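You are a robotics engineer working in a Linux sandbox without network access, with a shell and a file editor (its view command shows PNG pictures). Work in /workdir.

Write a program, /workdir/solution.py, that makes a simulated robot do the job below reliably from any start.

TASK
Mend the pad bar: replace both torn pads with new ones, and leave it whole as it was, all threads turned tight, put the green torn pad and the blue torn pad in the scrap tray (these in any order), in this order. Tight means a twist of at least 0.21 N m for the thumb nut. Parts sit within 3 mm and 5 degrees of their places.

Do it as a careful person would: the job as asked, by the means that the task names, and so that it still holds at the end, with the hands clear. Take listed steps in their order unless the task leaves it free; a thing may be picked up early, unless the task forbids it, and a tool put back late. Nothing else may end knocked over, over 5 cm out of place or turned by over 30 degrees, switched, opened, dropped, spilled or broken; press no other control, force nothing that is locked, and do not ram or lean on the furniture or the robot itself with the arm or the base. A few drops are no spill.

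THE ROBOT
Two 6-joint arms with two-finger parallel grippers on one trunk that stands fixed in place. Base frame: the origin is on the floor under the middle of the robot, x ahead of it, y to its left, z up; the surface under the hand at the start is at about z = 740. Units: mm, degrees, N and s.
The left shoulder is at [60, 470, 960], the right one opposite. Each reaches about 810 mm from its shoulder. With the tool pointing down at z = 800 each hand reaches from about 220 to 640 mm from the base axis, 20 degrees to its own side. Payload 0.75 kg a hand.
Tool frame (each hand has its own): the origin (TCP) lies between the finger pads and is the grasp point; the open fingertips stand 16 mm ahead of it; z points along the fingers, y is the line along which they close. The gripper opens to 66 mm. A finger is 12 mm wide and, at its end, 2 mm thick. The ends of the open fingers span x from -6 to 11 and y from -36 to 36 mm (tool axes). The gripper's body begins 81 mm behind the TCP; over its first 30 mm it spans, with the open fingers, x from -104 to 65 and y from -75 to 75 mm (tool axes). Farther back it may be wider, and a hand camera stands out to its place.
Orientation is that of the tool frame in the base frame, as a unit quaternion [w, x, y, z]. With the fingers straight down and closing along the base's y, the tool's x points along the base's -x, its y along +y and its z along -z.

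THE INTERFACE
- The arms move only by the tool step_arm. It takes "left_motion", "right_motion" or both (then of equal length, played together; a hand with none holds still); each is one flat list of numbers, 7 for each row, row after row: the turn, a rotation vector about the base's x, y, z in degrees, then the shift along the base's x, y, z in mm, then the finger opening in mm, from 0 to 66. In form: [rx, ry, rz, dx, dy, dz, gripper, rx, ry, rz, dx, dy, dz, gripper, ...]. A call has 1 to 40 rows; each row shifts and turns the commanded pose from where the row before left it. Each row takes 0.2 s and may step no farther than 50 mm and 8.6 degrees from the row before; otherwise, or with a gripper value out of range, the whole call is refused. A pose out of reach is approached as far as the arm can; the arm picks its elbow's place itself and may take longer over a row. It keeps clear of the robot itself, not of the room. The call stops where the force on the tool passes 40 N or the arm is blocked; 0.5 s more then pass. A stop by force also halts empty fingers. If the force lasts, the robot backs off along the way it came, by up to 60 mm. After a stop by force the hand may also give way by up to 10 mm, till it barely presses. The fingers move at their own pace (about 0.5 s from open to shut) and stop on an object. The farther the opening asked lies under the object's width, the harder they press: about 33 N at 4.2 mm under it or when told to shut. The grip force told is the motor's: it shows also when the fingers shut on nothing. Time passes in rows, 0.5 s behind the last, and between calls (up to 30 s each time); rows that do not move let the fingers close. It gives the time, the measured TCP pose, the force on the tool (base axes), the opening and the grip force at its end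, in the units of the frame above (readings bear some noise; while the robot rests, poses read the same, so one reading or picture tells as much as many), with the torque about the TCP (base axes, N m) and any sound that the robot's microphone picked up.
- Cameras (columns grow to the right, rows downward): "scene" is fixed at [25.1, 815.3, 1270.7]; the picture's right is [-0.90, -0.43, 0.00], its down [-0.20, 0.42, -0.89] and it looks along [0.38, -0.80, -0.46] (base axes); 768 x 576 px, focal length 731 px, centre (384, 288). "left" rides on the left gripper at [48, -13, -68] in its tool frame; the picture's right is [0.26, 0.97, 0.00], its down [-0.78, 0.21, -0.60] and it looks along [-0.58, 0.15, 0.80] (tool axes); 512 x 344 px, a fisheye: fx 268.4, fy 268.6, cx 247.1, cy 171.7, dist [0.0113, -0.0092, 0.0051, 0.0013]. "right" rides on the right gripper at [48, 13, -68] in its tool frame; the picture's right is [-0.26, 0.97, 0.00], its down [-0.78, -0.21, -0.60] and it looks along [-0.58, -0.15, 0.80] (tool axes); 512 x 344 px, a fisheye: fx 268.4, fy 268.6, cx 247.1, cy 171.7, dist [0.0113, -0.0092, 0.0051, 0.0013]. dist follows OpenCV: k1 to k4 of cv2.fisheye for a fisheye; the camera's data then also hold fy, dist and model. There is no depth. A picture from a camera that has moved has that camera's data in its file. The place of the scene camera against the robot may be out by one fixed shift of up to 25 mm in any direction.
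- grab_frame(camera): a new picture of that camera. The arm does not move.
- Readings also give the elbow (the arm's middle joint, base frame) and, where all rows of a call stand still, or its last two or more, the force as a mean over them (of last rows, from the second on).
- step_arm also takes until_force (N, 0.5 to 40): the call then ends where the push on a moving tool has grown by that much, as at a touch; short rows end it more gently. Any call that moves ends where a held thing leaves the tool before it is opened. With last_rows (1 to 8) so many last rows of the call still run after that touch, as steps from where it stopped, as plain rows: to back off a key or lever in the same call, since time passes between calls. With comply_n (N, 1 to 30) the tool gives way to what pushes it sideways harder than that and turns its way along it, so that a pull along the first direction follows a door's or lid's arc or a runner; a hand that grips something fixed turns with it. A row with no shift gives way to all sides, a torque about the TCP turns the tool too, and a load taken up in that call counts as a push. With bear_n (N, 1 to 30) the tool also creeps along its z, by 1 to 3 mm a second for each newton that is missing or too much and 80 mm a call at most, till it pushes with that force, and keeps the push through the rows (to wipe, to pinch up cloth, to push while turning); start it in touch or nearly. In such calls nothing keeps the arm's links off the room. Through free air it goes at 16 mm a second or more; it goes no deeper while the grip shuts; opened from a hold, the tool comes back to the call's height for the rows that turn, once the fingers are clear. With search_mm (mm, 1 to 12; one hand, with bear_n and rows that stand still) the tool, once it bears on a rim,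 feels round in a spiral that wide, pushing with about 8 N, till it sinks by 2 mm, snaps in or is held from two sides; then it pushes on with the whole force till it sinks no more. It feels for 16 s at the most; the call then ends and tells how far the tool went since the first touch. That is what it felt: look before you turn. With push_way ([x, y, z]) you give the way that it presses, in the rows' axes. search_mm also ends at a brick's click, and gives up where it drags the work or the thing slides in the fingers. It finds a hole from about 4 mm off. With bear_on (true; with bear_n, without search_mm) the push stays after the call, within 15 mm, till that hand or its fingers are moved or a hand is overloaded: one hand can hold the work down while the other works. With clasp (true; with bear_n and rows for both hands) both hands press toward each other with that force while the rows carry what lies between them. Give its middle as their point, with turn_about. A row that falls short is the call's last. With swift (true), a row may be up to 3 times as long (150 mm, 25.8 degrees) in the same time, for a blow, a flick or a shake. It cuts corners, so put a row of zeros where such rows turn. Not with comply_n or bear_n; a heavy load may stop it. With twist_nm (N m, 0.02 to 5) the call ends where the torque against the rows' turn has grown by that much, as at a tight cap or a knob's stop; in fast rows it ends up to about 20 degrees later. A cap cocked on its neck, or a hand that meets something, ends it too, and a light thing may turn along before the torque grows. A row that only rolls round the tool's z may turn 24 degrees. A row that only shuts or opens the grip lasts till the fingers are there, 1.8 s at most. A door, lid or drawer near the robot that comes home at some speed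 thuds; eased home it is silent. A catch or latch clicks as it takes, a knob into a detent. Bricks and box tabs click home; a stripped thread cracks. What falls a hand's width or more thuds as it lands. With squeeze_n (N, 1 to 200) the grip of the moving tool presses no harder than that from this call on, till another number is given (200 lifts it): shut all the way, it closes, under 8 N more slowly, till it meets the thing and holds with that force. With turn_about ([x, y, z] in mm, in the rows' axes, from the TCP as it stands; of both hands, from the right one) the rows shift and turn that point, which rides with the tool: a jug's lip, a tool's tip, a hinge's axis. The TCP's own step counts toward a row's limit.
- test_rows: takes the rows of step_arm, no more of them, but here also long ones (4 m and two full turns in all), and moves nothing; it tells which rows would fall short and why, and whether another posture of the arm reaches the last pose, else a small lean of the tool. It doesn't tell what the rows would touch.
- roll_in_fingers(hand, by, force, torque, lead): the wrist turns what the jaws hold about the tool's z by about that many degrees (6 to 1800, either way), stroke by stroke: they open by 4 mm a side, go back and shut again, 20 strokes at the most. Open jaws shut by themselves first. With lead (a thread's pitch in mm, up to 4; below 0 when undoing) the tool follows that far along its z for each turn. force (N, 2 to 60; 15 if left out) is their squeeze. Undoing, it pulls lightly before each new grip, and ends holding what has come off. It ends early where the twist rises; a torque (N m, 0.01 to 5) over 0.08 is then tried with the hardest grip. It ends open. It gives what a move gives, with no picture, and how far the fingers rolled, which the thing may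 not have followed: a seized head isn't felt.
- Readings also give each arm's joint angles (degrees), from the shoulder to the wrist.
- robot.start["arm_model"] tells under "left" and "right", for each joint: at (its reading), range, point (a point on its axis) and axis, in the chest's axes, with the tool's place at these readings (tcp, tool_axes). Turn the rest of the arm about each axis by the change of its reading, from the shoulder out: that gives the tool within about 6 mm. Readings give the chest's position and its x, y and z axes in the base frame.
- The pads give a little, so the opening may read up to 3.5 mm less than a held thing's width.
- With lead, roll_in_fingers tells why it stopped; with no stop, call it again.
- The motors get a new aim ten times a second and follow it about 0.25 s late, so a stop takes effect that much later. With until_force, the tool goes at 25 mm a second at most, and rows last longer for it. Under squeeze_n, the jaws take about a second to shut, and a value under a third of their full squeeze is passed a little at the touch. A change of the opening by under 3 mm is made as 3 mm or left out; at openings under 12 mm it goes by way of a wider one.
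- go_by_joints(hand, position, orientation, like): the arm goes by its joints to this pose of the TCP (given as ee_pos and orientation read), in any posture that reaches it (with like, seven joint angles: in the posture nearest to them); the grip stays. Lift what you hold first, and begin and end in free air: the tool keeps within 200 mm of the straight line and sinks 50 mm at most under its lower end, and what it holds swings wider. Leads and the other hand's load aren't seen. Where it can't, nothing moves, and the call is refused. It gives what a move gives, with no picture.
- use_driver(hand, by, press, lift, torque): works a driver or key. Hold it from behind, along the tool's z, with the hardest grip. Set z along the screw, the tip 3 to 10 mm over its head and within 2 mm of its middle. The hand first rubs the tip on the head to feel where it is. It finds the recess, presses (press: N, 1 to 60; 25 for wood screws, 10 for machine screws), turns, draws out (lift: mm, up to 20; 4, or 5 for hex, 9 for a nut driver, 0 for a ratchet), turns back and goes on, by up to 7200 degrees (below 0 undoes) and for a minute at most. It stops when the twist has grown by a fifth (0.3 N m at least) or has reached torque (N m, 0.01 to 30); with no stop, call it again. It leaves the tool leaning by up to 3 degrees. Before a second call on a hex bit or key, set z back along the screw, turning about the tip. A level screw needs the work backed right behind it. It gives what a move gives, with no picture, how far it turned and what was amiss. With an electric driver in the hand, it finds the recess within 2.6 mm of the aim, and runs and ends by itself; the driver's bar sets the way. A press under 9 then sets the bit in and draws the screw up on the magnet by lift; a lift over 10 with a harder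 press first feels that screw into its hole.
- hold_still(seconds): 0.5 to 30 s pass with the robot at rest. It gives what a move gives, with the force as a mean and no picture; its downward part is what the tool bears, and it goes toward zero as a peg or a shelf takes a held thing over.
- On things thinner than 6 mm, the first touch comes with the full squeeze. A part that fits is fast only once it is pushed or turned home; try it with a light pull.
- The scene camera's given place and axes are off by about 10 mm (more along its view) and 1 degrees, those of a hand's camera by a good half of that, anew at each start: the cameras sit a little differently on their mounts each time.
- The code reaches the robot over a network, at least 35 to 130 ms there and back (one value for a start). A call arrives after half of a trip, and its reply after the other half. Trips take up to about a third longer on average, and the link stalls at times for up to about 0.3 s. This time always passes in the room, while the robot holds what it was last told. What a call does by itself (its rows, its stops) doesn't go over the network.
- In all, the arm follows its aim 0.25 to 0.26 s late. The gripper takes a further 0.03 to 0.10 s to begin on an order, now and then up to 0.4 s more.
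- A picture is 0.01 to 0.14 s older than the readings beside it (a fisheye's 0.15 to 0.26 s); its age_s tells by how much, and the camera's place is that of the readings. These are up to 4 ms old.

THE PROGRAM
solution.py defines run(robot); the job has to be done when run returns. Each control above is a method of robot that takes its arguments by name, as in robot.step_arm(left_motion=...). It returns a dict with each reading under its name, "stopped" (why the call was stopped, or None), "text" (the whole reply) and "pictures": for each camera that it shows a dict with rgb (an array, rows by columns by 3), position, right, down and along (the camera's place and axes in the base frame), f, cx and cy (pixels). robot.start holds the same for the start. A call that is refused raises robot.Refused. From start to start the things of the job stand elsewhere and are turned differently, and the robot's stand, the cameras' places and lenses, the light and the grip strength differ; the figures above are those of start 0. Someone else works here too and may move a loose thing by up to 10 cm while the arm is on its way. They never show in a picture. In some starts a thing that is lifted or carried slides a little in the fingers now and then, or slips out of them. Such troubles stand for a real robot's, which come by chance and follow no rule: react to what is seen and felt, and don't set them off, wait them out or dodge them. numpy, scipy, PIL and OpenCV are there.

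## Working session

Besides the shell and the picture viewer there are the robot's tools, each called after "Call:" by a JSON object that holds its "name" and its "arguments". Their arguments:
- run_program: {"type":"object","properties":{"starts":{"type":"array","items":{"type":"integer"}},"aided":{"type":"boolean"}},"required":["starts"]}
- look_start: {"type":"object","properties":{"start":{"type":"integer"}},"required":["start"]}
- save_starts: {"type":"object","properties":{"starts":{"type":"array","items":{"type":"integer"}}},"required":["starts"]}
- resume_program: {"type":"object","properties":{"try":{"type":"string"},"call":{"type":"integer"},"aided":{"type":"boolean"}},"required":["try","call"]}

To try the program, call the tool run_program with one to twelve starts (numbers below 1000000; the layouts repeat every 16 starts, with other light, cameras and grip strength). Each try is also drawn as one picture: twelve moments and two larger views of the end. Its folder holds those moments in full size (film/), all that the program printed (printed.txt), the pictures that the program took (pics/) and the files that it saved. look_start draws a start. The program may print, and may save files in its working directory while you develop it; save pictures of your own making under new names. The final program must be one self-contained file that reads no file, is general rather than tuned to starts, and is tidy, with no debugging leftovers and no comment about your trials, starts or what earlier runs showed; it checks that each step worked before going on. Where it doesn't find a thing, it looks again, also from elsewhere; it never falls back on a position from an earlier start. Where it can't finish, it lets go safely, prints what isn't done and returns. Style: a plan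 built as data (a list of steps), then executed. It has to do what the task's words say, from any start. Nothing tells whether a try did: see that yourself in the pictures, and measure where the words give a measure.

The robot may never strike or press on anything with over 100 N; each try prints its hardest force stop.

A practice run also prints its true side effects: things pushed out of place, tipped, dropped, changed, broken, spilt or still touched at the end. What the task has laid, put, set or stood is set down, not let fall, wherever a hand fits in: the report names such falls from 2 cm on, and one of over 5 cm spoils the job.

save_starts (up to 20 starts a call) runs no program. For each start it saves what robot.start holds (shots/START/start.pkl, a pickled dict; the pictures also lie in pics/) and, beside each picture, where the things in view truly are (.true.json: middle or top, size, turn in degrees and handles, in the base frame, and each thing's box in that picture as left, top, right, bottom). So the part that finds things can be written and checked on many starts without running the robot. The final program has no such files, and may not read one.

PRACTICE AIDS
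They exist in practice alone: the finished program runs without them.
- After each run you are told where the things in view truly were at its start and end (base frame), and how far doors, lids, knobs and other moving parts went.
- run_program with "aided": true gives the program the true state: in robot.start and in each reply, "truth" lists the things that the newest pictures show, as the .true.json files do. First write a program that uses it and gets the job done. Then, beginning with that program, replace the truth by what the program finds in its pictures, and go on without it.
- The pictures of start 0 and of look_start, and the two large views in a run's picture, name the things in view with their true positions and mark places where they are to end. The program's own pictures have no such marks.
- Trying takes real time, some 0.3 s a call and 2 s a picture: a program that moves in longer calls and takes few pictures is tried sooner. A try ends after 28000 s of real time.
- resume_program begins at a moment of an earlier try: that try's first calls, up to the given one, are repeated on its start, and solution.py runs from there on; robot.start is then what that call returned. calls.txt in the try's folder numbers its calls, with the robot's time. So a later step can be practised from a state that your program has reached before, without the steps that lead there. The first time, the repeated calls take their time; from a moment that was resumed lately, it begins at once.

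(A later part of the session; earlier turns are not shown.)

```bash
cd /workdir; cat dev/p2_arm.py dev/p3_model.py dev/p6_run.py
```

```text
# ---------------------------------------------------------------- the arms

JOINTS = [0, 1, 3, 4, 5, 6]
# How many degrees each joint trails its command. A joint's lever is the mm by which a degree of it lifts the hand.
STICK = np.array([.27, .16, .5, .2, .14, .25])  # by friction
RUB = np.array([0, .07, 0, 0, 0, 0])            # by friction, for each mm of lever
SAG = np.array([0, .16, .07, 0, .04, 0])        # by the arm's weight, for each mm of lever
UNSURE = np.array([1, 1.5, 2.5, 1, 2, 1])       # at most, by what is learnt on the way
GIVE = .04                                      # by each newton of load, for each mm of lever

# Variances of an arm's errors: six joint zeros, the fingers' frame on the wrist (6), droop with reach (2), the stand (3).
DOUBT = np.diag(np.array([3, 1.5, 1.8, 3, 3, 2.5, .8, .6, 1.2, .3, .3, .5, .15, .2, 20, 20, 2]) ** 2)

REACH = (225.0, 601.0)  # of the wrist from the shoulder
HAND = 199.7            # from the wrist to the TCP
STAND = (186.0, 858.0)  # how far forward and up the robot's stand keeps the hands away
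OPEN = 66.0
# Three straight edges of the finger on the +y side, measured from its inner face.
FINGER_EDGES = np.array([[(-1.04, -.08, 16), (8.77, -.08, 16)], [(-23.2, 6.11, -45), (-1.04, -.08, 16)],
                         [(8.77, 1.92, 16), (16.98, 19.88, -25)]])
FINGER_HULLS = [
    [(9.2, -.3, 16.5), (-1.6, -.3, 16.5), (9.2, 2.5, 16.5), (-1.6, 2.5, 16.5), (-34, 8, -75), (18.5, 23, -30),
     (12, 8, -75), (-20, 40, -75)],
    grid((0, 25), (13, 45), (-75, -31))]
FINGERS = {side: [Solid(np.array(h) * (1, side, 1)) for h in FINGER_HULLS] for side in (1, -1)}
FINGER_POINTS = np.vstack([np.linspace(a, b, 12) for a, b in (
    ((8.8, 0, 16), (14, 6, -45)), ((-1, 0, 16), (-23, 6, -45)), ((4, 2, 16), (0, 28, -45)),
    ((8.8, 2, 16), (21, 28, -45)), ((-1, 2, 16), (-23, 28, -45)))] + [grid((10, 23), (30, 45), [-33])])
BODY_POINTS = np.vstack([grid((-35, -5, 25), np.linspace(-72, 72, 7), [-81]), grid((38, 50, 62), (-25, 0, 25), [-60]),
                         grid(np.linspace(-104, 65, 9), np.linspace(-75, 75, 7), [-110]),
                         grid((-135, 70), (-75, 0, 75), (-120, -150))])


def hand_points(T, opening):
    fingers = [(FINGER_POINTS + Y * opening / 2) * (1, side, 1) for side in (1, -1)]
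    return apply(T, np.vstack(fingers + [BODY_POINTS]))


class Shot(View):
    """A picture from a hand's camera, whose pose follows what is learnt about the arm afterwards."""

    def __init__(self, arm):
        super().__init__(arm.robot.grab_frame(camera=arm.side)["pictures"][arm.side])
        self.arm, self.q, self.width = arm, arm.q, arm.width
        self.update()

    def update(self, D=np.eye(4)):
        self.hand = D @ self.arm.true_pose(self.q)
        self.T = self.hand @ self.arm.mount
        return self

    def fingers(self):
        return [b for side in (1, -1) for b in placed(FINGERS[side], self.hand @ shift(y=side * self.width / 2))]

    def held(self):
        return self.arm.load.bodies(self.hand @ self.arm.hold, self.arm.hold) if self.arm.load else []


class Arm:
    """One arm: its kinematics, what the camera has taught about its errors, and moves that allow for friction.

    Poses passed in and out are true poses of the fingers, not those that the motors read.
    """

    def __init__(self, robot, side):
        self.robot, self.side = robot, side
        start = robot.start
        model, chest = start["arm_model"][side], np.round(start["chest position"])
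        self.q0 = np.array(model["at"])[JOINTS]
        self.limits = np.array(model["range"])[JOINTS]
        self.points = np.array(model["point"])[JOINTS] + chest
        self.axes = np.array(model["axis"])[JOINTS]
        self.axes /= norm(self.axes, axis=1, keepdims=True)
        self.home = pose(Rotation.from_matrix(np.array(model["tool_axes"]).T).as_matrix(), model["tcp"] + chest)
        self.outward = np.sign(self.points[1, 1])
        self.errors, self.doubt = np.zeros(17), DOUBT
        self.read(start)
        self.q_seen = self.q
        self.mount = inv(self.forward(self.q)) @ View(start["pictures"][side]).T
        self.command = pose(DOWN, self.forward(self.q)[:3, 3] + (1, 0, 8))
        self.lag = np.zeros(6)  # the part of each joint's trail that is learnt on the way
        self.opening = OPEN
        self.rested = True
        self.load = None                # the thing in the fingers
        self.hold = self.caught = None  # its pose in them: as last seen, and as it was gripped or has slid to

    # ---- kinematics

    def forward(self, q, jacobian=False):
        T, axes, points = np.eye(4), [], []
        for axis, point, turn in zip(self.axes, self.points, q - self.q0):
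            axes.append(T[:3, :3] @ axis)
            points.append(apply(T, point))
            R = rot(axis * turn)
            T = T @ pose(R, point - R @ point)
        T = T @ self.home
        if not jacobian:
            return T
        return T, np.vstack([np.radians(np.cross(axes, T[:3, 3] - points)).T, np.transpose(axes)])

    def true_pose(self, q, errors=None):
        e = self.errors if errors is None else errors
        reach = norm(self.forward(q)[:2, 3] - self.points[1, :2]) / 100 - 4.5
        q = q + e[:6] + np.r_[0, e[12:14] * reach, 0, 0, 0]
        return shift(*e[14:]) @ self.forward(q) @ pose(rot(e[9:12]), e[6:9])

    def solve(self, T, q, model=None):
        """Joint readings near q that put the fingers at T, or None."""
        scale = np.array([1, 1, 1, 3, 3, 3])
        for _ in range(30):
            miss = gap((model or self.true_pose)(q), T) * scale
            if abs(miss).max() < .01:
                return q
            J = self.forward(q + (0 if model else self.errors[:6]), True)[1] * scale[:, None]
            step = np.linalg.solve(J.T @ J + 1e-3 * np.eye(6), J.T @ miss)
            q = q + step * min(1, 20 / abs(step).max())
        return None

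    @property
    def shoulder(self):
        return self.points[1] + self.errors[14:]

    def span(self, T):
        """From the shoulder to the wrist."""
        return T[:3, 3] - HAND * T[:3, 2] - self.shoulder

    def reaches(self, T):
        span = self.span(T)
        return norm(span[:2]) > REACH[0] and norm(span) < REACH[1]

    def posture(self, T):
        """Joint readings for T that keep away from the limits, or None."""
        if not self.reaches(T):
            return None
        swing = -self.outward * heading(self.span(T))
        q = self.solve(T, np.array([swing, 25, 75, 0, 75, swing + self.outward * (heading(T[:3, 1]) - 90)]))
        if q is None:
            return None
        q[5] = wrap(q[5])
        free = (q > self.limits[:, 0] + 4).all() and (q < self.limits[:, 1] - 4).all()
        points = hand_points(self.forward(q), OPEN)
        barred = ((points[:, 0] < STAND[0]) & (points[:, 2] < STAND[1])).any()
        return q if free and q[4] > 18 and not barred else None

    def within_reach(self, T):
        """T, moved level toward the shoulder or away from it as far as needed."""
        span = self.span(T)
        far = norm(span[:2])
        fit = np.clip(far, REACH[0] + 1, np.sqrt((REACH[1] - 1) ** 2 - span[2] ** 2))
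        return shift(*span[:2] * (fit / far - 1)) @ T

    @property
    def T(self):
        return self.true_pose(self.q)

    @property
    def p(self):
        return self.T[:3, 3]

    def extent(self, T):
        """Points on the hand and its load, with the hand at T."""
        points = hand_points(T, self.width)
        return np.vstack([points, apply(T @ self.hold, self.load.kind.cloud)]) if self.load else points

    def bottom(self):
        """The height of the load's lowest point."""
        return apply(self.T @ self.hold, self.load.kind.points)[:, 2].min()

    def read(self, reply):
        q = np.array(reply[self.side + "_joint angles"])[JOINTS]
        T, J = self.forward(q, True)
        J, miss = J[:3] / .04, (reply[self.side + "_ee_pos"] - T[:3, 3]) / .04
        self.q = q + np.linalg.solve(J.T @ J + np.eye(6) / .03 ** 2, J.T @ miss)
        self.width = reply[self.side + "_width"]
        self.force = np.array(reply[self.side + "_force"])
        self.torque = np.dot(reply[self.side + "_moment"], -T[:3, 2])

    # ---- camera and calibration

    def look(self):
        if not self.rested:
            self.rest()
        view = Shot(self)
        view.mask(view.fingers() + view.held())
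        return view

    def calibrate_camera(self):
        """Finds how the camera sits against the fingers, from their edges at several openings."""
        shots = []
        for opening in (20, 42, OPEN):
            self.grip(opening)
            view = self.look()
            view.T = self.mount
            shots.append((view, self.width))
        t = np.linspace(.12, .9, 12)[:, None]

        def edges(D):
            for (view, width), side in product(shots, (1, -1)):
                for a, b in (FINGER_EDGES + Y * width / 2) * (1, side, 1):
                    points = apply(D, a + (b - a) * t)
                    along = side * (view.pixel(points + 1e-3 * (b - a)) - view.pixel(points))
                    n = along[:, ::-1] * (1, -1) / norm(along, axis=1, keepdims=True)
                    yield view, points, n, np.full(len(t), COLOUR["black"]), np.full(len(t), COLOUR["table"])

        fit = Fit(edges, self.mount[:3, 3], [6, 6, 6, .5, .5, .5], (40, 30, 20, 10, 5, 3, 3))
        self.note("camera", fit.share, fit.x)
        if fit.share > .7:
            self.mount = inv(fit.D) @ self.mount
        return fit.share > .7

    def realign(self, D):
        """Takes it that all that was reckoned so far truly lies moved by the level motion D."""
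        self.errors[14:16] += (apply(D, self.shoulder) - self.shoulder)[:2]
        self.errors[0] -= self.outward * heading(D[:3, 0])

    def localise(self, view, landmarks, others, spans=(10, 5, 3), guess=np.eye(4)):
        """Refines the arm's errors from a picture of landmarks, starting with the hand moved by guess; gives whether it could."""
        travel = min(abs(view.q - self.q_seen).max(), 60) / 60
        self.doubt = self.doubt + np.diag(np.r_[[.04, .04, .06, .08, .08, .08], [.15] * 3, [0] * 8] ** 2) * travel
        self.q_seen, T = view.q, view.update().hand
        H = np.column_stack([gap(T, self.true_pose(view.q, self.errors + e)) * 100 for e in np.eye(17) * .01])
        spread = H @ self.doubt @ H.T
        loose = 2 * spread + np.diag(np.array([1.5, 1.5, 1.5, .6, .6, .6]) ** 2)
        fit = fit_bodies([view.update(guess)], landmarks, others, view.hand[:3, 3], loose, spans)
        view.update()
        self.note("    localise", self.side, fit.found, fit.share, fit.x)
        if fit.found < 40 or fit.share < .45:
            return False
        noise = inv(fit.info * .3 + inv(loose) * .01) + np.diag(np.array([.15, .15, .2, .08, .08, .08]) ** 2)
        seen = gap(T, guess @ T) - np.linalg.solve(fit.info + inv(loose) * .01, (fit.info + inv(loose)) @ fit.x)
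        gain = self.doubt @ H.T @ inv(spread + noise)
        self.errors = self.errors + gain @ seen
        self.doubt = self.doubt - gain @ H @ self.doubt
        view.update()
        return True

    # ---- motion

    def aim(self, q, way=0, press=0.0):
        """The command that takes the joints to q, each moving its way, and presses down there with so many newtons."""
        lever = self.forward(q, True)[1][2]
        borne = (self.load.kind.weight if self.load else 0) - press
        return self.forward(q + self.lag + lever * (SAG + GIVE * borne) + way * (STICK + RUB * abs(lever)))

    def send(self, commands, opening=None):
        """Plays commanded poses, a row or more each."""
        self.opening, self.rested = self.opening if opening is None else opening, False
        rows, last = [], self.command
        for T in commands:
            step = gap(last, T)
            spin = norm(np.cross(step[3:], last[:3, 2])) + norm(step[:3]) < 1e-3
            n = int(max(norm(step[:3]) / 45, norm(step[3:]) / (23.9 if spin else 8.4))) + 1
            rows += [[*step[3:] / n, *step[:3] / n, self.opening]] * n
            last = T
        for i in range(0, len(rows), 40):
            try:
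                reply = self.robot.step_arm(**{self.side + "_motion": np.ravel(rows[i:i + 40]).tolist()})
            except self.robot.Refused as refusal:
                self.command = self.forward(self.q)
                raise Trouble(f"the {self.side} arm refused: {refusal}") from None
            self.read(reply)
            if reply["stopped"]:
                self.command = self.forward(self.q)
                raise Stopped(f"the {self.side} arm stopped: {reply['stopped'].split(': ', 1)[-1].split(';')[0]}")
        self.command = last

    def rest(self):
        """Sets the command where no joint is urged either way, so that the arm neither creeps nor presses."""
        self.send([self.aim(self.q)])
        self.rested = True

    def settle(self):
        """Rests in free air by an absolute command: rows are relative, and their sum strays from what is reckoned."""
        self.lag = self.lag * .6
        T = self.aim(self.q)
        try:
            self.read(self.robot.go_by_joints(
                hand=self.side, position=T[:3, 3].tolist(), like=np.insert(self.q, 2, 0).tolist(),
                orientation=np.roll(Rotation.from_matrix(T[:3, :3]).as_quat(), 1).tolist()))
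        except self.robot.Refused as refusal:
            self.note("REFUSED", refusal)
            return
        self.command, self.rested = T, True

    def grip(self, opening):
        self.send([self.aim(self.q)] + [self.aim(self.q)] * 2, opening)

    def follow(self, postures, free=True, press=0.0):
        """Goes through the postures, one to a row. In free air it learns from where it comes to rest."""
        commands, last, way, run = [], self.q.copy(), np.zeros(6), np.zeros(6)
        for q in postures:
            step = (q - last) * (abs(q - last) > .06)
            run = run * (step * way >= 0) + abs(step)
            way, last = np.where(step == 0, way, np.sign(step)), last + step
            commands.append(self.aim(q, way, press))
        self.send(commands)
        if free:
            self.lag = np.clip(self.lag + .35 * np.clip(q - self.q, -1, 1) * (run > .3), -UNSURE, UNSURE)

    def postures(self, poses):
        path = [self.q]
        for T in poses:
            q = self.solve(T, path[-1])
            if q is None or (q < self.limits[:, 0]).any() or (q > self.limits[:, 1]).any():
                raise Trouble(f"the {self.side} arm cannot reach {T[:3, 3].round()}")
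            path.append(q)
        return path[1:]

    def line(self, T, pace):
        start = self.T
        step = gap(start, T)
        n = int(max(norm(step[:3]) / pace, norm(step[3:]) / 7.5)) + 1
        return self.postures([twist(step * k / n, start[:3, 3]) @ start for k in range(1, n + 1)])

    def move(self, T, pace=15.0, **options):
        """Goes straight to T, pace mm to a row."""
        self.follow(self.line(T, pace), **options)

    def approach(self, T, within=1.0, tries=3, pace=8.0):
        """Comes down on T with a run-up for every joint, which is the only way they stop where they should."""
        for _ in range(tries):
            miss = gap(self.T, T)
            if norm(miss[:3] * (1, 1, .5)) < within and norm(miss[3:]) < .7 * within:
                return
            path = self.line(shift(z=6) @ T, pace)
            goal = self.solve(T, path[-1])
            run = goal - path[-1]
            run = np.where(run < -.01, -1, 1) * np.maximum(abs(run), .4)
            self.follow(path[:-1] + [goal - run * k for k in (1, 1, .75, .5, .25, 0)])

    def roll(self, by):
        """Turns the last joint alone; above 0 is anticlockwise from above."""
        n = int(abs(by) / 23) + 1
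        self.send([self.command @ yawed(-by * k / n) for k in range(1, n + 1)])


# ---------------------------------------------------------------- the things (origins under their middles)

TABLE_Z = 740.0
BASE_TOP, PLATE_SEAT, SPACER_SEAT, NUT_SEAT, STUD_TOP = 20.0, 32.0, 40.0, 64.0, 76.0
THREAD, FREE, TURNS = 7.5, 2130.0, 2350.0  # from tight to free: a nut's rise, its least and its usual turn
STUD_Y = {"left": 142.0, "right": -142.0}
SLOT_Y = {"green": 96.0, "red": 32.0, "white": -32.0, "blue": -96.0}
DOME = [(18.8, 12), (18.6, 19.1), (17.6, 25.2), (15.8, 31.2), (13.55, 36.3), (10.65, 40.3), (7.85, 43.7), (4.75, 45.7), (.1, 46.4)]
BOTH = (-1, 1)


@dataclass(eq=False)
class Kind:
    solids: list
    marks: list                   # groups of (colour, points) by which it is found
    period: float = 360           # the range of turns that can be told apart, or in which it stands
    berth: float = 8              # the room that hands keep from it
    pinch: tuple = (3.5, 12, 0)   # x and z of the point between the fingers that takes it, and its height on it
    grips: tuple = ()             # the hand's turns against it
    opening: float = OPEN
    width: tuple = (0, 0)         # what the opening may read when it is held
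    entry: float = 0              # how far above its seat in the bar it first meets a rim
    play: float = 0               # how far off it may be there and still go in
    slack: float = 0              # how far above its seat it may seem to be when it is in
    weight: float = 0
    squash: float = 0             # the share by which it gets narrower between the fingers
    toppled: list = None          # its solids as they show when it has toppled, if they differ
    flips: bool = False           # it is the same upside down

    def __post_init__(self):
        self.points = np.vstack([solid.points for solid in self.solids])
        self.radius = norm(self.points[:, :2], axis=1).max()
        low, high = self.points.min(0), self.points.max(0)
        self.height, self.grain = high[2], np.clip(self.radius / 12, 1.5, 6)
        self.squeezed = [[solid.scaled(1 - self.squash * axis) for solid in self.solids] for axis in (X, Y)]
        self.cloud = grid(*(np.linspace(a, b, int((b - a) / 15) + 2) for a, b in zip(low, high)))

    def skin(self, rng):
        """About a hundred points just under its surface, by colour."""
        points, skin = rng.uniform(self.cloud[0], self.cloud[-1], (3000, 3)), {}
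        for solid in self.toppled or self.solids:
            colour = COLOUR["black"] if solid.tint == "any" else solid.colour
            skin[colour] = skin.get(colour, False) | (abs(solid.distance(points) + 2) < 1)
        return {colour: points[under][:120 // len(skin)] for colour, under in skin.items() if under.sum() > 20}

    def grasp(self, yaw, lean):
        """The hand's pose against the thing."""
        x, z, height = self.pinch
        return shift(z=height) @ yawed(yaw) @ pose(rot(Y * lean) @ DOWN) @ shift(-x, 0, -z)

    def nearest(self, T, like):
        """Of the poses in which it looks as at T, the one that is most upright and turned most like another."""
        if self.flips:
            T = max(T, T @ pose(DOWN, Z * self.height), key=lambda flip: flip[2, 2] + .1 * flip[:3, 2] @ like[:3, 2])
        R = T[:3, :3].T @ like[:3, :3]
        turn = np.degrees(np.arctan2(R[1, 0] - R[0, 1], R[0, 0] + R[1, 1]))
        return T @ yawed(turn - wrap(turn, self.period) if self.period else turn)

    def yaws(self, step):
        return np.arange(-self.period / 2, self.period / 2 or 1, step)


def around(x, y, z):
    return np.vstack([grid((-x, x), (-.7 * y, 0, .7 * y), [z]), grid((-.7 * x, 0, .7 * x), (-y, y), [z])])


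def pad(colour, torn=False):
    solids = [box((-23.9, 23.9), (-23.9, 23.9), (0, 12), "wood"), lathe(DOME, colour)]
    if torn:
        solids = [solids[0], lathe(DOME[:4], colour), lathe(DOME[3:], "any", traced=False)]
    marks = [(colour, ring(15, 16, 8)), ("black" if torn else colour, ring(4, 41, 6)),
             ("wood", grid((-20, 20), (-20, 20), [12])), ("table", around(31, 31, 6))]
    return Kind(solids, marks, 90, pinch=(3.5, 12, 7.5), grips=(0, 90, 180, 270), width=(41, 50), entry=4, play=.7,
                slack=1.1, weight=.4, squash=.032)


BASE = Kind(
    [box((-46.85, 33.05), (-160.8, 160.8), (19.9, 20), "metal"),
     box((-46.85, 33.05), (-160.8, 160.8), (0, 19.8), "table", traced=False)]
    + [box((-44.3, -33.2), (y - 20.1, y + 20.1), (20.1, 20.2), colour, traced=colour != "white") for colour, y in SLOT_Y.items()]
    + [box((-11.4, 11.4), (s * 160.8, s * 181), (3.1, 3.2), "metal") for s in BOTH]
    + [box((-27.5, 27.5), (y + s * 24.7, y + s * 27.5), (20, 23), "metal", traced=False)
       for y in SLOT_Y.values() for s in BOTH]
    + [lathe([(4, 20), (4, 75), (3, 76)], at=(0, y), sides=12) for y in STUD_Y.values()],
    [("red", np.vstack([ring(9, 80, 4, (0, y)) for y in STUD_Y.values()] + [ring(8, 50, 4, (0, SLOT_Y["red"]))])),
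     ("white", ring(8, 50, 4, (0, SLOT_Y["white"]))), ("black", grid((-19, 19), (-125, -64, 0, 64, 125), [40])),
     ("table", grid((-68, 52), (-140, -70, 0, 70, 140), [20]))],
    berth=1.5)
PLATE = Kind(
    [box((-26.9, 26.9), (-158, 158), (0, 8), "black", bores=[(y, 19.9) for y in SLOT_Y.values()])],
    [("black", grid((-17, 0, 17), (-150, -128, -64, 0, 64, 128, 150), [8])),
     ("table", grid((-8, 8), SLOT_Y.values(), [4])), ("table", around(38, 168, 4))],
    180, 3, (3.5, 12, 5), (90, 270), OPEN, (50, 57), STUD_TOP - PLATE_SEAT, 1.2, 2, .9, flips=True)
SPACER = Kind(
    [lathe([(9, 23.9), (9, 24)], "chrome"), lathe([(5, 24.1), (5, 24.2)], "any"), lathe([(9, 0), (9, 23.8)], "table", traced=False)],
    [("chrome", ring(7, 24, 10)), ("table", ring(13, 24, 10))],
    0, 4, (3.5, 12, 10), tuple(range(0, 360, 30)), 36, (13, 20), STUD_TOP - SPACER_SEAT, 2, 5, .3,
    toppled=[lathe([(8.4, .3), (8.4, 23.7)], "chrome")], flips=True)
KNOB = [lathe([(13.8, 8), (13.8, 18.7)], "red"), lathe([(4.15, 19.6), (4.15, 19.7)], "any")] + [
    lathe([(5, 8), (5, 18.7)], "red", 11 * rot(Z * a)[:2, 0], 12) for a in range(30, 390, 60)]
NUT = Kind(
    KNOB + [lathe([(7, 0), (7, 8)])],
    [("red", ring(9, 17, 8)), ("red", apply(yawed(30), ring(14.3, 19, 6))), ("table", ring(23, 14, 10))],
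    60, 4, (.7, 5.8, 13.8), tuple(range(30, 390, 60)), 44, (24, 33), STUD_TOP - NUT_SEAT - THREAD, 1.3, 2, .1,
    toppled=KNOB + [lathe([(7.5, 0), (7.5, 8)], "wood")])
TRAY = Kind(
    [box((-82, 82), (-57, 57), (0, 1), "yellow", traced=False)]
    + [box((s * 82, s * 85), (-50, 50), (0, 30), "yellow") for s in BOTH]
    + [box((-75, 75), (s * 57, s * 60), (0, 30), "yellow") for s in BOTH]
    + [Solid([(s * x, t * y, z) for x, y in ((75, 60), (72, 57), (82, 47), (85, 50), (82, 57)) for z in (0, 30)],
             "yellow", False) for s in BOTH for t in BOTH],
    [("yellow", around(78, 53, 30)), ("table", around(96, 71, 26))],
    180, 4)
TRAY_FLOOR = 4.0
LEAFLET = Kind(
    [Solid([(x, y, z) for x, z in ((-96, 0), (57, 265), (96, 0)) for y in (-210, 210)], "white")],
    [("white", np.vstack([grid([-96 + z * 153 / 265], np.linspace(-200, 200, 11), [z]) for z in (8, 70, 140)])),
     ("table", grid([-106], np.linspace(-200, 200, 9), [0])), ("table", grid((-90, -70), (-222, 222), [0]))],
    period=100, berth=15)


# Where a thing can be. In the bar it is at its seat or right over it; of a lost one, only its last pose is known.
IN_BAR, ON_TABLE, IN_TRAY, ASTRAY, LOST = "in the bar", "on the table", "in the tray", "astray", "lost"


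class Thing:
    def __init__(self, name, kind, seat=None):
        self.name, self.kind, self.seat = name, kind, seat
        self.T, self.place = None, LOST
        self.firm = False  # it sits at its seat and its pose is sure, so it serves as a landmark
        self.undone = 0.0  # the degrees by which a nut on its stud is short of tight

    def put(self, T, place):
        self.T, self.place, self.firm = T, place, False

    @property
    def middle(self):
        return apply(self.T, Z * self.kind.height / 2)

    def bodies(self, T=None, hold=None):
        T = self.T if T is None else T
        solids = self.kind.solids if hold is None else self.kind.squeezed[int(abs(hold[1, 1]) > .7)]
        return placed(self.kind.toppled if self.kind.toppled and tilt(T) > 45 else solids, T)


def all_things():
    things = [Thing("bar", BASE, shift()), Thing("plate", PLATE, shift(z=PLATE_SEAT)),
              Thing("tray", TRAY), Thing("leaflet", LEAFLET)]
    for side, y in STUD_Y.items():
        things += [Thing(f"{side} spacer", SPACER, shift(0, y, SPACER_SEAT)), Thing(f"{side} nut", NUT, shift(0, y, NUT_SEAT))]
    for colour, y in SLOT_Y.items():
        seat = shift(0, y, BASE_TOP)
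        if colour in ("green", "blue"):
            things += [Thing(f"torn {colour} pad", pad(colour, True), seat), Thing(f"new {colour} pad", pad(colour), seat)]
        else:
            things.append(Thing(f"{colour} pad", pad(colour), seat))
    return {thing.name: thing for thing in things}




def run(robot):
    job = Job(robot)
    for done, step in enumerate(PLAN):
        if not perform(job, step):
            for action in (job.let_go, job.let_go, job.withdraw):
                with suppress(Trouble):
                    action()
            print("Not done:", ", ".join(" ".join(left) for left in PLAN[done:]))
            return
    print("The pad bar is mended and the torn pads are in the scrap tray.")
```

```bash
cd /workdir; cat dev/devlib.py dev/devrun.py dev/mk.sh dev/final.py dev/top.py dev/rep.py; ls runs | tail; ls runs/052* | head -30
```

```text
import pickle, time
np.set_printoptions(precision=2, suppress=True, linewidth=200)
def draw(view, bodies, others=(), k=2):
    im = cv2.resize(np.ascontiguousarray(view.rgb[..., ::-1]), None, fx=k, fy=k, interpolation=cv2.INTER_CUBIC)
    if bodies:
        for u in view.pixel(visible_edges(view, list(bodies), list(others), 3)[0]):
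            cv2.circle(im, tuple(np.rint((u + .5) * k - .5).astype(int)), 1, (255, 0, 255), -1)
    return im
class Spy:
    def __init__(s, robot, n=0): s.r = robot; s.n = n; s.start = robot.start; s.Refused = robot.Refused; s.last = None; s.truth = robot.start.get('truth'); s.t = robot.start.get('t', 0)
    def __getattr__(s, name):
        def call(**k):
            s.n += 1; r = getattr(s.r, name)(**k); s.last = r
            if name == 'grab_frame': s.truth = r.get('truth'); s.picture = r['pictures'][k['camera']]
            else: s.t = r.get('t', s.t)
            return r
        return call
def brief(r,side='left'):
    return ' | '.join(l for l in r['text'].split('\n') if not l.startswith(('right_' if side=='left' else 'left_','chest')) and 'elbow' not in l and 'orient' not in l and 'joint' not in l)
def true_bar(robot):
    bar=np.array([t for t in robot.start['truth'] if t['name']=='clamp plate'][0]['centre']); B=shift(bar[0],bar[1],740)
    things=all_things()
    return B,[b for t in things.values() if t.seat is not None and not t.name.startswith('new') for b in t.bodies(B@t.seat)]
import glob
def world(job,run):
    for f in sorted(glob.glob(run+'/shot*.pkl')):
        for t in pickle.load(open(f,'rb'))['truth'] or []:
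            if t['name']=='clamp plate': return shift(*t['centre'][:2],740)@inv(job.bench.bar.T)
TN={'plate':'clamp plate','spacer':'steel spacer','nut':'thumb nut'}
def true_of(thing,T,truth):
    name=TN.get(thing.name.split()[-1],'torn pad' if 'torn' in thing.name else 'silicone pad')
    c=apply(T,Z*thing.kind.height/2); ts=[t for t in truth or [] if t['name']==name and 'centre' in t]
    if not ts: return None
    t=min(ts,key=lambda t:norm(t['centre']-c)); return c-t['centre'],t
import os, json, traceback
def state_of(job,n,step):
    arms=[{**{k:v for k,v in a.__dict__.items() if k not in('robot','load')},'load':a.load and a.load.name} for a in job.arms]
    things={k:{x:y for x,y in t.__dict__.items() if x not in('kind','seat')} for k,t in job.things.items()}
    return dict(arms=arms,things=things,floor=job.bench.floor,kept=job.bench.kept,out=[a.side for a in job.out],n=n,step=step)
def restore(robot,st):
    job=Job.__new__(Job); job.arms=[]
    for d in st['arms']:
        a=Arm.__new__(Arm); a.__dict__.update(d); a.robot=robot; job.arms.append(a)
        if a.lag.ndim==2: a.lag=a.lag[:,0]+(a.lag[:,1]-SAG)*np.array([0,-8,-4.7,0,0,0])
    job.bench=Bench(job.arms); job.things=job.bench.things; job.bench.floor=st['floor']; job.bench.kept=st.get('kept',0)
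    job.sweeps=0
    for k,d in st['things'].items():
        t=job.things[k]; t.__dict__.update(d)
        if 'place' not in d: t.place=LOST if t.T is None or t.lost else ON_TABLE if t.T[2,3]<742 else IN_BAR if t.T[2,3]>755 or t.kind is BASE else IN_TRAY
    job.things['bar'].place=LOST if job.things['bar'].T is None else IN_BAR
    for a in job.arms: a.load=a.load and job.things[a.load]
    job.out=[a for a in job.arms if a.side in st['out']]
    return job
def run(robot):
    cfg=json.load(open('/workdir/dev/cfg.json'))
    robot=Spy(robot); logf=open('log.txt','w'); shots=[]
    def log(*a):
        print('%4d %5.0f'%(robot.n,robot.t),*[('%.2f'%x if isinstance(x,float) else x) for x in a],file=logf,flush=True)
    def jnote(s,*a):
        log(*a)
        if a[0]=='screw' and a[1]<400 and cfg.get('yaw'):
            arm=job.out[0]; tr=robot.r.grab_frame(camera=arm.side).get('truth') or []
            ts=[t for t in tr if t['name']=='thumb nut' and norm(np.array(t['centre'][:2])-arm.p[:2])<70]
            log('YAW',ts and ts[0]['yaw'],'hand %.0f'%heading(arm.T[:3,1]))
    Arm.note=Job.note=jnote
    if cfg.get('yaw'): PLAN[19:19]=[('screw','right nut'),('screw','right nut'),('screw','left nut')]
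    Bench.note=lambda s,w,t,score,fit: log('   ',w,t.name,'%.2f'%score,*((fit.found,'%.2f'%fit.share,fit.x) if fit else ()))
    look=Arm.look
    def look2(arm):
        v=look(arm); k=len(shots); shots.append(robot.n)
        pickle.dump(dict(pic=robot.picture,truth=robot.truth,side=arm.side,state=state_of(job,robot.n,i)),open(f'shot{robot.n:04d}.pkl','wb')); return v
    Arm.look=look2
    if cfg.get('resume') and robot.start.get('t',0)>0:
        import glob
        sts=[pickle.load(open(f,'rb')) for g in cfg['resume'].split() for f in glob.glob('/workdir/runs/'+g+'.pkl')]; sts=[s.get('state',s) for s in sts]
        st=min(sts,key=lambda s:sum(abs(a['q']-np.array(robot.start[a['side']+'_joint angles'])[JOINTS]).sum() for a in s['arms'])); job=restore(robot,st); robot.n=st['n']; first=st['step']
    else: job=Job(robot); first=0
    t0=time.time(); i=first
    if cfg.get('slip'):
        srng=np.random.default_rng(int(abs(robot.start['left_ee_pos'][0])*100)+cfg.get('seed',0)); send=Arm.send
        due={k:sorted(srng.integers(0,v[1],v[0])) for k,v in cfg['slip'].items()}; cnt={k:0 for k in due}
        def send2(arm,commands,opening=None):
            k=arm.load and next((k for k in due if k in arm.load.name),None)
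            if k and opening is None and len(commands)>1 and arm.width>3:
                cnt[k]+=len(commands)
                if due[k] and cnt[k]>due[k][0]:
                    n=max(len(commands)-(cnt[k]-due[k].pop(0))+1,1); due[k]=[x+60 for x in due[k]]; send(arm,commands[:n]); log('SLIP',arm.load.name,(inv(job.bench.bar.T)@arm.T@arm.hold)[:3,3])
                    send(arm,[arm.command]*2,min(arm.width+10,66)); send(arm,[arm.command]*3,0); raise Stopped('injected slip')
            send(arm,commands,opening)
        Arm.send=send2
    if cfg.get('exec'): exec(open(cfg['exec']).read(),{**globals(),**locals()}); return
    for i in range(first,min(cfg.get('last',99),len(PLAN))):
        pickle.dump(state_of(job,robot.n,i),open(f'step{i}.pkl','wb')); log('=====',i,*PLAN[i])
        try:
            if 'perform' in globals():
                if not perform(job,PLAN[i]): print('FAILED',i,PLAN[i],robot.n); break
            else: getattr(job,PLAN[i][0])(*[job.things[n] for n in PLAN[i][1:]])
        except Exception as e:
            log(traceback.format_exc()); print('FAILED',i,PLAN[i],robot.n,repr(e)); break
    else: i+=1; pickle.dump(state_of(job,robot.n,i),open(f'step{i}.pkl','wb'))
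    import resource; print('steps',i,'real %.0f s'%(time.time()-t0),'cpu %.0f'%time.process_time(),'MB',resource.getrusage(0).ru_maxrss//1000)
#!/bin/bash
cd /workdir; cat dev/p1_core.py dev/p2_arm.py dev/p3_model.py dev/p4_bench.py dev/p5_job.py dev/devlib.py dev/devrun.py > solution.py; echo "${1:-{\}}" > dev/cfg.json; python3 -m py_compile solution.py
import re,ast
s='\n'.join(open(f'/workdir/dev/{f}.py').read().rstrip('\n')+'\n'+('\n' if f[:2] in('p1','p2','p3','p4') else '') for f in ("p0_doc","p1_core","p2_arm","p3_model","p4_bench","p5_job"))+open('/workdir/dev/p6_run.py').read()
s=re.sub(r'    def note\(self, \*what\):\n        pass\n\n','',s)
s=re.sub(r'\n *(self|job)\.note\(.*','',s)
s=re.sub(r'\n *before = gap.*','',s)
s=s.replace('except self.robot.Refused as refusal:\n            return','except self.robot.Refused:\n            return')
s=re.sub(r'\n{4,}','\n\n\n',s).replace('"""\n\nfrom','"""\nfrom')
ast.parse(s); assert 'note' not in s
open('/workdir/solution.py','w').write(s); print(len(s.split('\n')),'lines; longest',max(map(len,s.split('\n'))))
exec(open('/workdir/dev/sh.py').read())
def topview(job,extra=(),k=.55):
    im=np.full((int(760*k),int(1300*k),3),255,np.uint8); px=lambda p:np.rint(np.c_[(720-p[:,1])*k,(860-p[:,0])*k]).astype(np.int32)
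    if job.bench.floor is not None:
        for c in plane(*AREA,CELL)[job.bench.floor==0]: cv2.circle(im,tuple(px(c[None])[0]),1,(220,220,220),-1)
    for t in job.bench.standing(): cv2.polylines(im,[cv2.convexHull(px(apply(t.T,t.kind.points)))],True,(0,0,0),1)
    for a in job.arms:
        cv2.circle(im,tuple(px(a.p[None])[0]),4,(255,0,0),-1)
        if a.load: cv2.polylines(im,[cv2.convexHull(px(apply(a.T@a.hold,a.load.kind.points)))],True,(0,0,255),1)
    for pts in extra: cv2.polylines(im,[cv2.convexHull(px(pts))],True,(0,160,0),1)
    return im
if __name__=='__main__' and len(sys.argv)>2:
    ims=[]
    for arg in sys.argv[2:]:
        run,n=arg.split(':'); fs=sorted(glob.glob(f'/workdir/runs/{run}/shot*.pkl')); f=max((f for f in fs if int(f[-8:-4])<=int(n)))
        job,a,v,tr=shot(f); ims.append(topview(job)); print(f,a.q,a.p,180-tilt(a.T))
    ims+=[ims[0]*0]*(len(ims)%2); cv2.imwrite(sys.argv[1],np.vstack([np.hstack(ims[i:i+2]) for i in range(0,len(ims),2)]))
import sys,glob,re
for d in sorted(glob.glob('/workdir/runs/'+sys.argv[1]+'*')):
    L=open(d+'/log.txt').read().split('\n'); step=''; out=[]; ins=0
    for l in L:
        if '=====' in l: step=l.split('=====')[1].strip()
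        if ' insert ' in l: ins+=1
        if 'TROUBLE' in l or 'Error' in l: out.append(f"  [{l.split()[0]}] {step}: {l.split('TROUBLE')[-1].strip()[:90]}")
    print(d.split('/')[-1],'last:',step,'calls',[l for l in L if l[:5].strip().isdigit()][-1].split()[:2],'inserts',ins); 
    if out: print('\n'.join(out[:int(sys.argv[2]) if len(sys.argv)>2 else 6]))
051_start131
051_start134
051_start135
051_start139
051_start143
051_start98
052_start108
052_start124
052_start134
052_start143
runs/052_start108:
calls.txt
film
film.png
log.txt
pics
printed.txt
shot0009.pkl
shot0012.pkl
shot0015.pkl
shot0018.pkl
shot0021.pkl
shot0024.pkl
shot0027.pkl
shot0030.pkl
shot0033.pkl
shot0036.pkl
shot0039.pkl
shot0042.pkl
shot0049.pkl
shot0052.pkl
shot0055.pkl
shot0058.pkl
shot0061.pkl
shot0064.pkl
shot0067.pkl
shot0070.pkl
shot0073.pkl
shot0076.pkl
shot0079.pkl
```

```bash
cd /workdir; python3 dev/top.py /tmp/g.png 052_start124:353 052_start134:535 051_start128:507 051_start135:436; cat dev/sh.py; grep -n -B12 -A25 "no hand can move" runs/052_start124/log.txt | cut -c1-170
```

```text
/workdir/runs/052_start124/shot0353.pkl [ 31.21  43.49  72.47   5.71  65.98 -58.3 ] [493.71 180.61 804.34] 0.5056854939205095
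/workdir/runs/052_start134/shot0535.pkl [50.31 22.32 97.91  4.8  60.8  -1.1 ] [320.91 132.   863.03] 0.2763301306835899
/workdir/runs/051_start128/shot0507.pkl [46.95 36.5  74.55 -7.02 68.86  0.  ] [420.09 117.44 863.18] 0.39541189549692035
/workdir/runs/051_start135/shot0436.pkl [52.84 36.51 74.17 -2.19 69.18  1.4 ] [372.02  70.08 862.51] 0.3305041463754037
exec(open('/workdir/dev/off.py').read()); exec(open('/workdir/dev/devrun.py').read())
import glob
class Fake:
    def grab_frame(s,camera): return {'pictures':{camera:s.pic}}
def shot(path):
    d=pickle.load(open(path,'rb')); r=Fake(); r.pic=d['pic']; job=restore(r,d['state'])
    a=[a for a in job.arms if a.side==d['side']][0]; a.rested=True
    return job,a,a.look(),d['truth']
def world(job,run):
    for f in sorted(glob.glob(run+'/shot*.pkl')):
        for t in pickle.load(open(f,'rb'))['truth'] or []:
            if t['name']=='clamp plate': return shift(*t['centre'][:2],740)@inv(job.bench.bar.T)
TN={"plate":"clamp plate","spacer":"steel spacer","nut":"thumb nut"}
def true_of(thing,T,truth):
    name=TN.get(thing.name.split()[-1],'torn pad' if 'torn' in thing.name else 'silicone pad')
    c=apply(T,Z*thing.kind.height/2); ts=[t for t in truth if t['name']==name and 'centre' in t]
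    if not ts: return None
    t=min(ts,key=lambda t:norm(t['centre']-c)); return c-t['centre'],t
186- 340   594 hold new green pad [ 0.18  0.21 -1.15 -0.44 -0.57 -0.04]
187- 340   594     localise left 222 0.94 [-0.43  0.41 -0.86 -0.33  0.4   0.18]
188- 345   601     refit new green pad 0.00 182 0.89 [ 0.09  0.84  0.9   2.45 -0.17  0.19]
189- 345   601 hold new green pad [ 1.18  0.09 -0.89 -0.13  2.45 -0.2 ]
190- 345   601     flex bar 0.00 213 0.87 [ 0.28 -0.05 -0.55 -0.34  0.26  0.04]
191- 345   601 insert new green pad [-0.36 -0.05  8.09] [ 0.81 -0.59  0.14] [ 0.59  0.58  0.48  3.41 -0.2  -0.09]
192- 350   607     localise left 424 0.96 [ 0.18  0.24 -0.77 -0.2   0.51 -0.04]
193- 350   607     refit new green pad 0.00 146 0.89 [ 0.47  0.19  0.56 -0.2  -0.37  0.17]
194- 350   607 seat new green pad [0.52 0.16 0.56] 0.42
195- 350   607 ===== 10 fit plate
196- 353   611     localise left 109 0.89 [ 0.51  0.59  0.28  0.1  -0.    0.21]
197- 353   611     find plate 0.59 339 0.98 [-4.18  2.78  0.25  0.19  0.24  2.44]
198: 353   611 TROUBLE no hand can move the plate
199- 360   623     localise left 161 0.85 [ 0.01  0.32  1.72 -0.1  -0.48  0.05]
200- 360   623     refit plate 0.00 492 0.96 [-0.42  0.18 -0.23 -0.19  0.47  0.07]
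201- 363   629 right plate left [ 3.5  0.  17. ] [0. 0. 0.] 0.51 [ 0.61  0.05  0.4   0.19 -0.16 -0.13]
202- 367   637     refit plate 0.00 362 0.95 [-0.24  0.14 -0.13  0.14 -0.85 -0.05]
203- 367   637 hold plate [ 0.17  0.14  0.13 -0.17 -0.85  0.04]
204- 367   637     localise left 125 0.78 [-0.65  0.39  0.63  0.09 -0.31 -0.12]
205- 370   639     refit plate 0.00 361 0.96 [-0.24  0.13 -0.18  0.16 -0.73 -0.04]
206- 370   639 hold plate [ 0.18  0.14  0.19 -0.18 -0.72  0.03]
207- 370   639     localise left 137 0.81 [-0.68 -0.23  0.7  -0.13 -0.27 -0.02]
208- 373   648     refit plate 0.00 363 0.96 [-0.24  0.04 -0.22  0.26 -0.18 -0.03]
209- 373   648 hold plate [ 0.2   0.11  0.23 -0.21 -0.24  0.03]
210- 373   648     localise left 26 0.72 [ 0.1  -0.65  0.09 -0.22 -0.11 -0.09]
211- 373   648     vacant plate 0.00
212- 375   652 down plate [ 0.44 -0.96  0.78 -0.23 -0.07  0.12] [-6.3 11.9  2.1]
213- 380   657     localise left 64 0.89 [ 0.62  0.66 -0.34 -0.21  0.02 -0.16]
214- 380   657     find plate 0.67 505 0.97 [ 1.4  -0.28  0.89 -0.2   0.26  0.45]
215- 383   662     localise left 45 0.67 [-1.14  0.08  0.57 -0.11 -0.41  0.08]
216- 383   662     find plate 0.61 358 0.99 [ 1.    0.32  1.18  0.14  0.11 -1.74]
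217- 387   669 take plate left [ 0.08 -0.02  0.99 -0.17 -0.01 -0.03]
218- 392   674     refit plate 0.00 416 0.94 [-0.14  0.63  0.6  -0.34 -0.07 -0.08]
219- 392   674 hold plate [ 0.62  0.01 -0.59  0.01 -0.34  0.08]
220- 392   674     localise left 49 0.86 [-1.79 -1.04  1.12 -0.53 -0.62 -0.35]
221- 395   678     refit plate 0.00 422 0.95 [ 0.03  0.59  0.55 -0.34  0.12 -0.09]
222- 395   678 hold plate [ 0.56  0.02 -0.55  0.12 -0.34  0.09]
223- 395   678     localise left 192 0.96 [ 0.23  1.21 -0.61 -0.51  0.55 -0.04]
```

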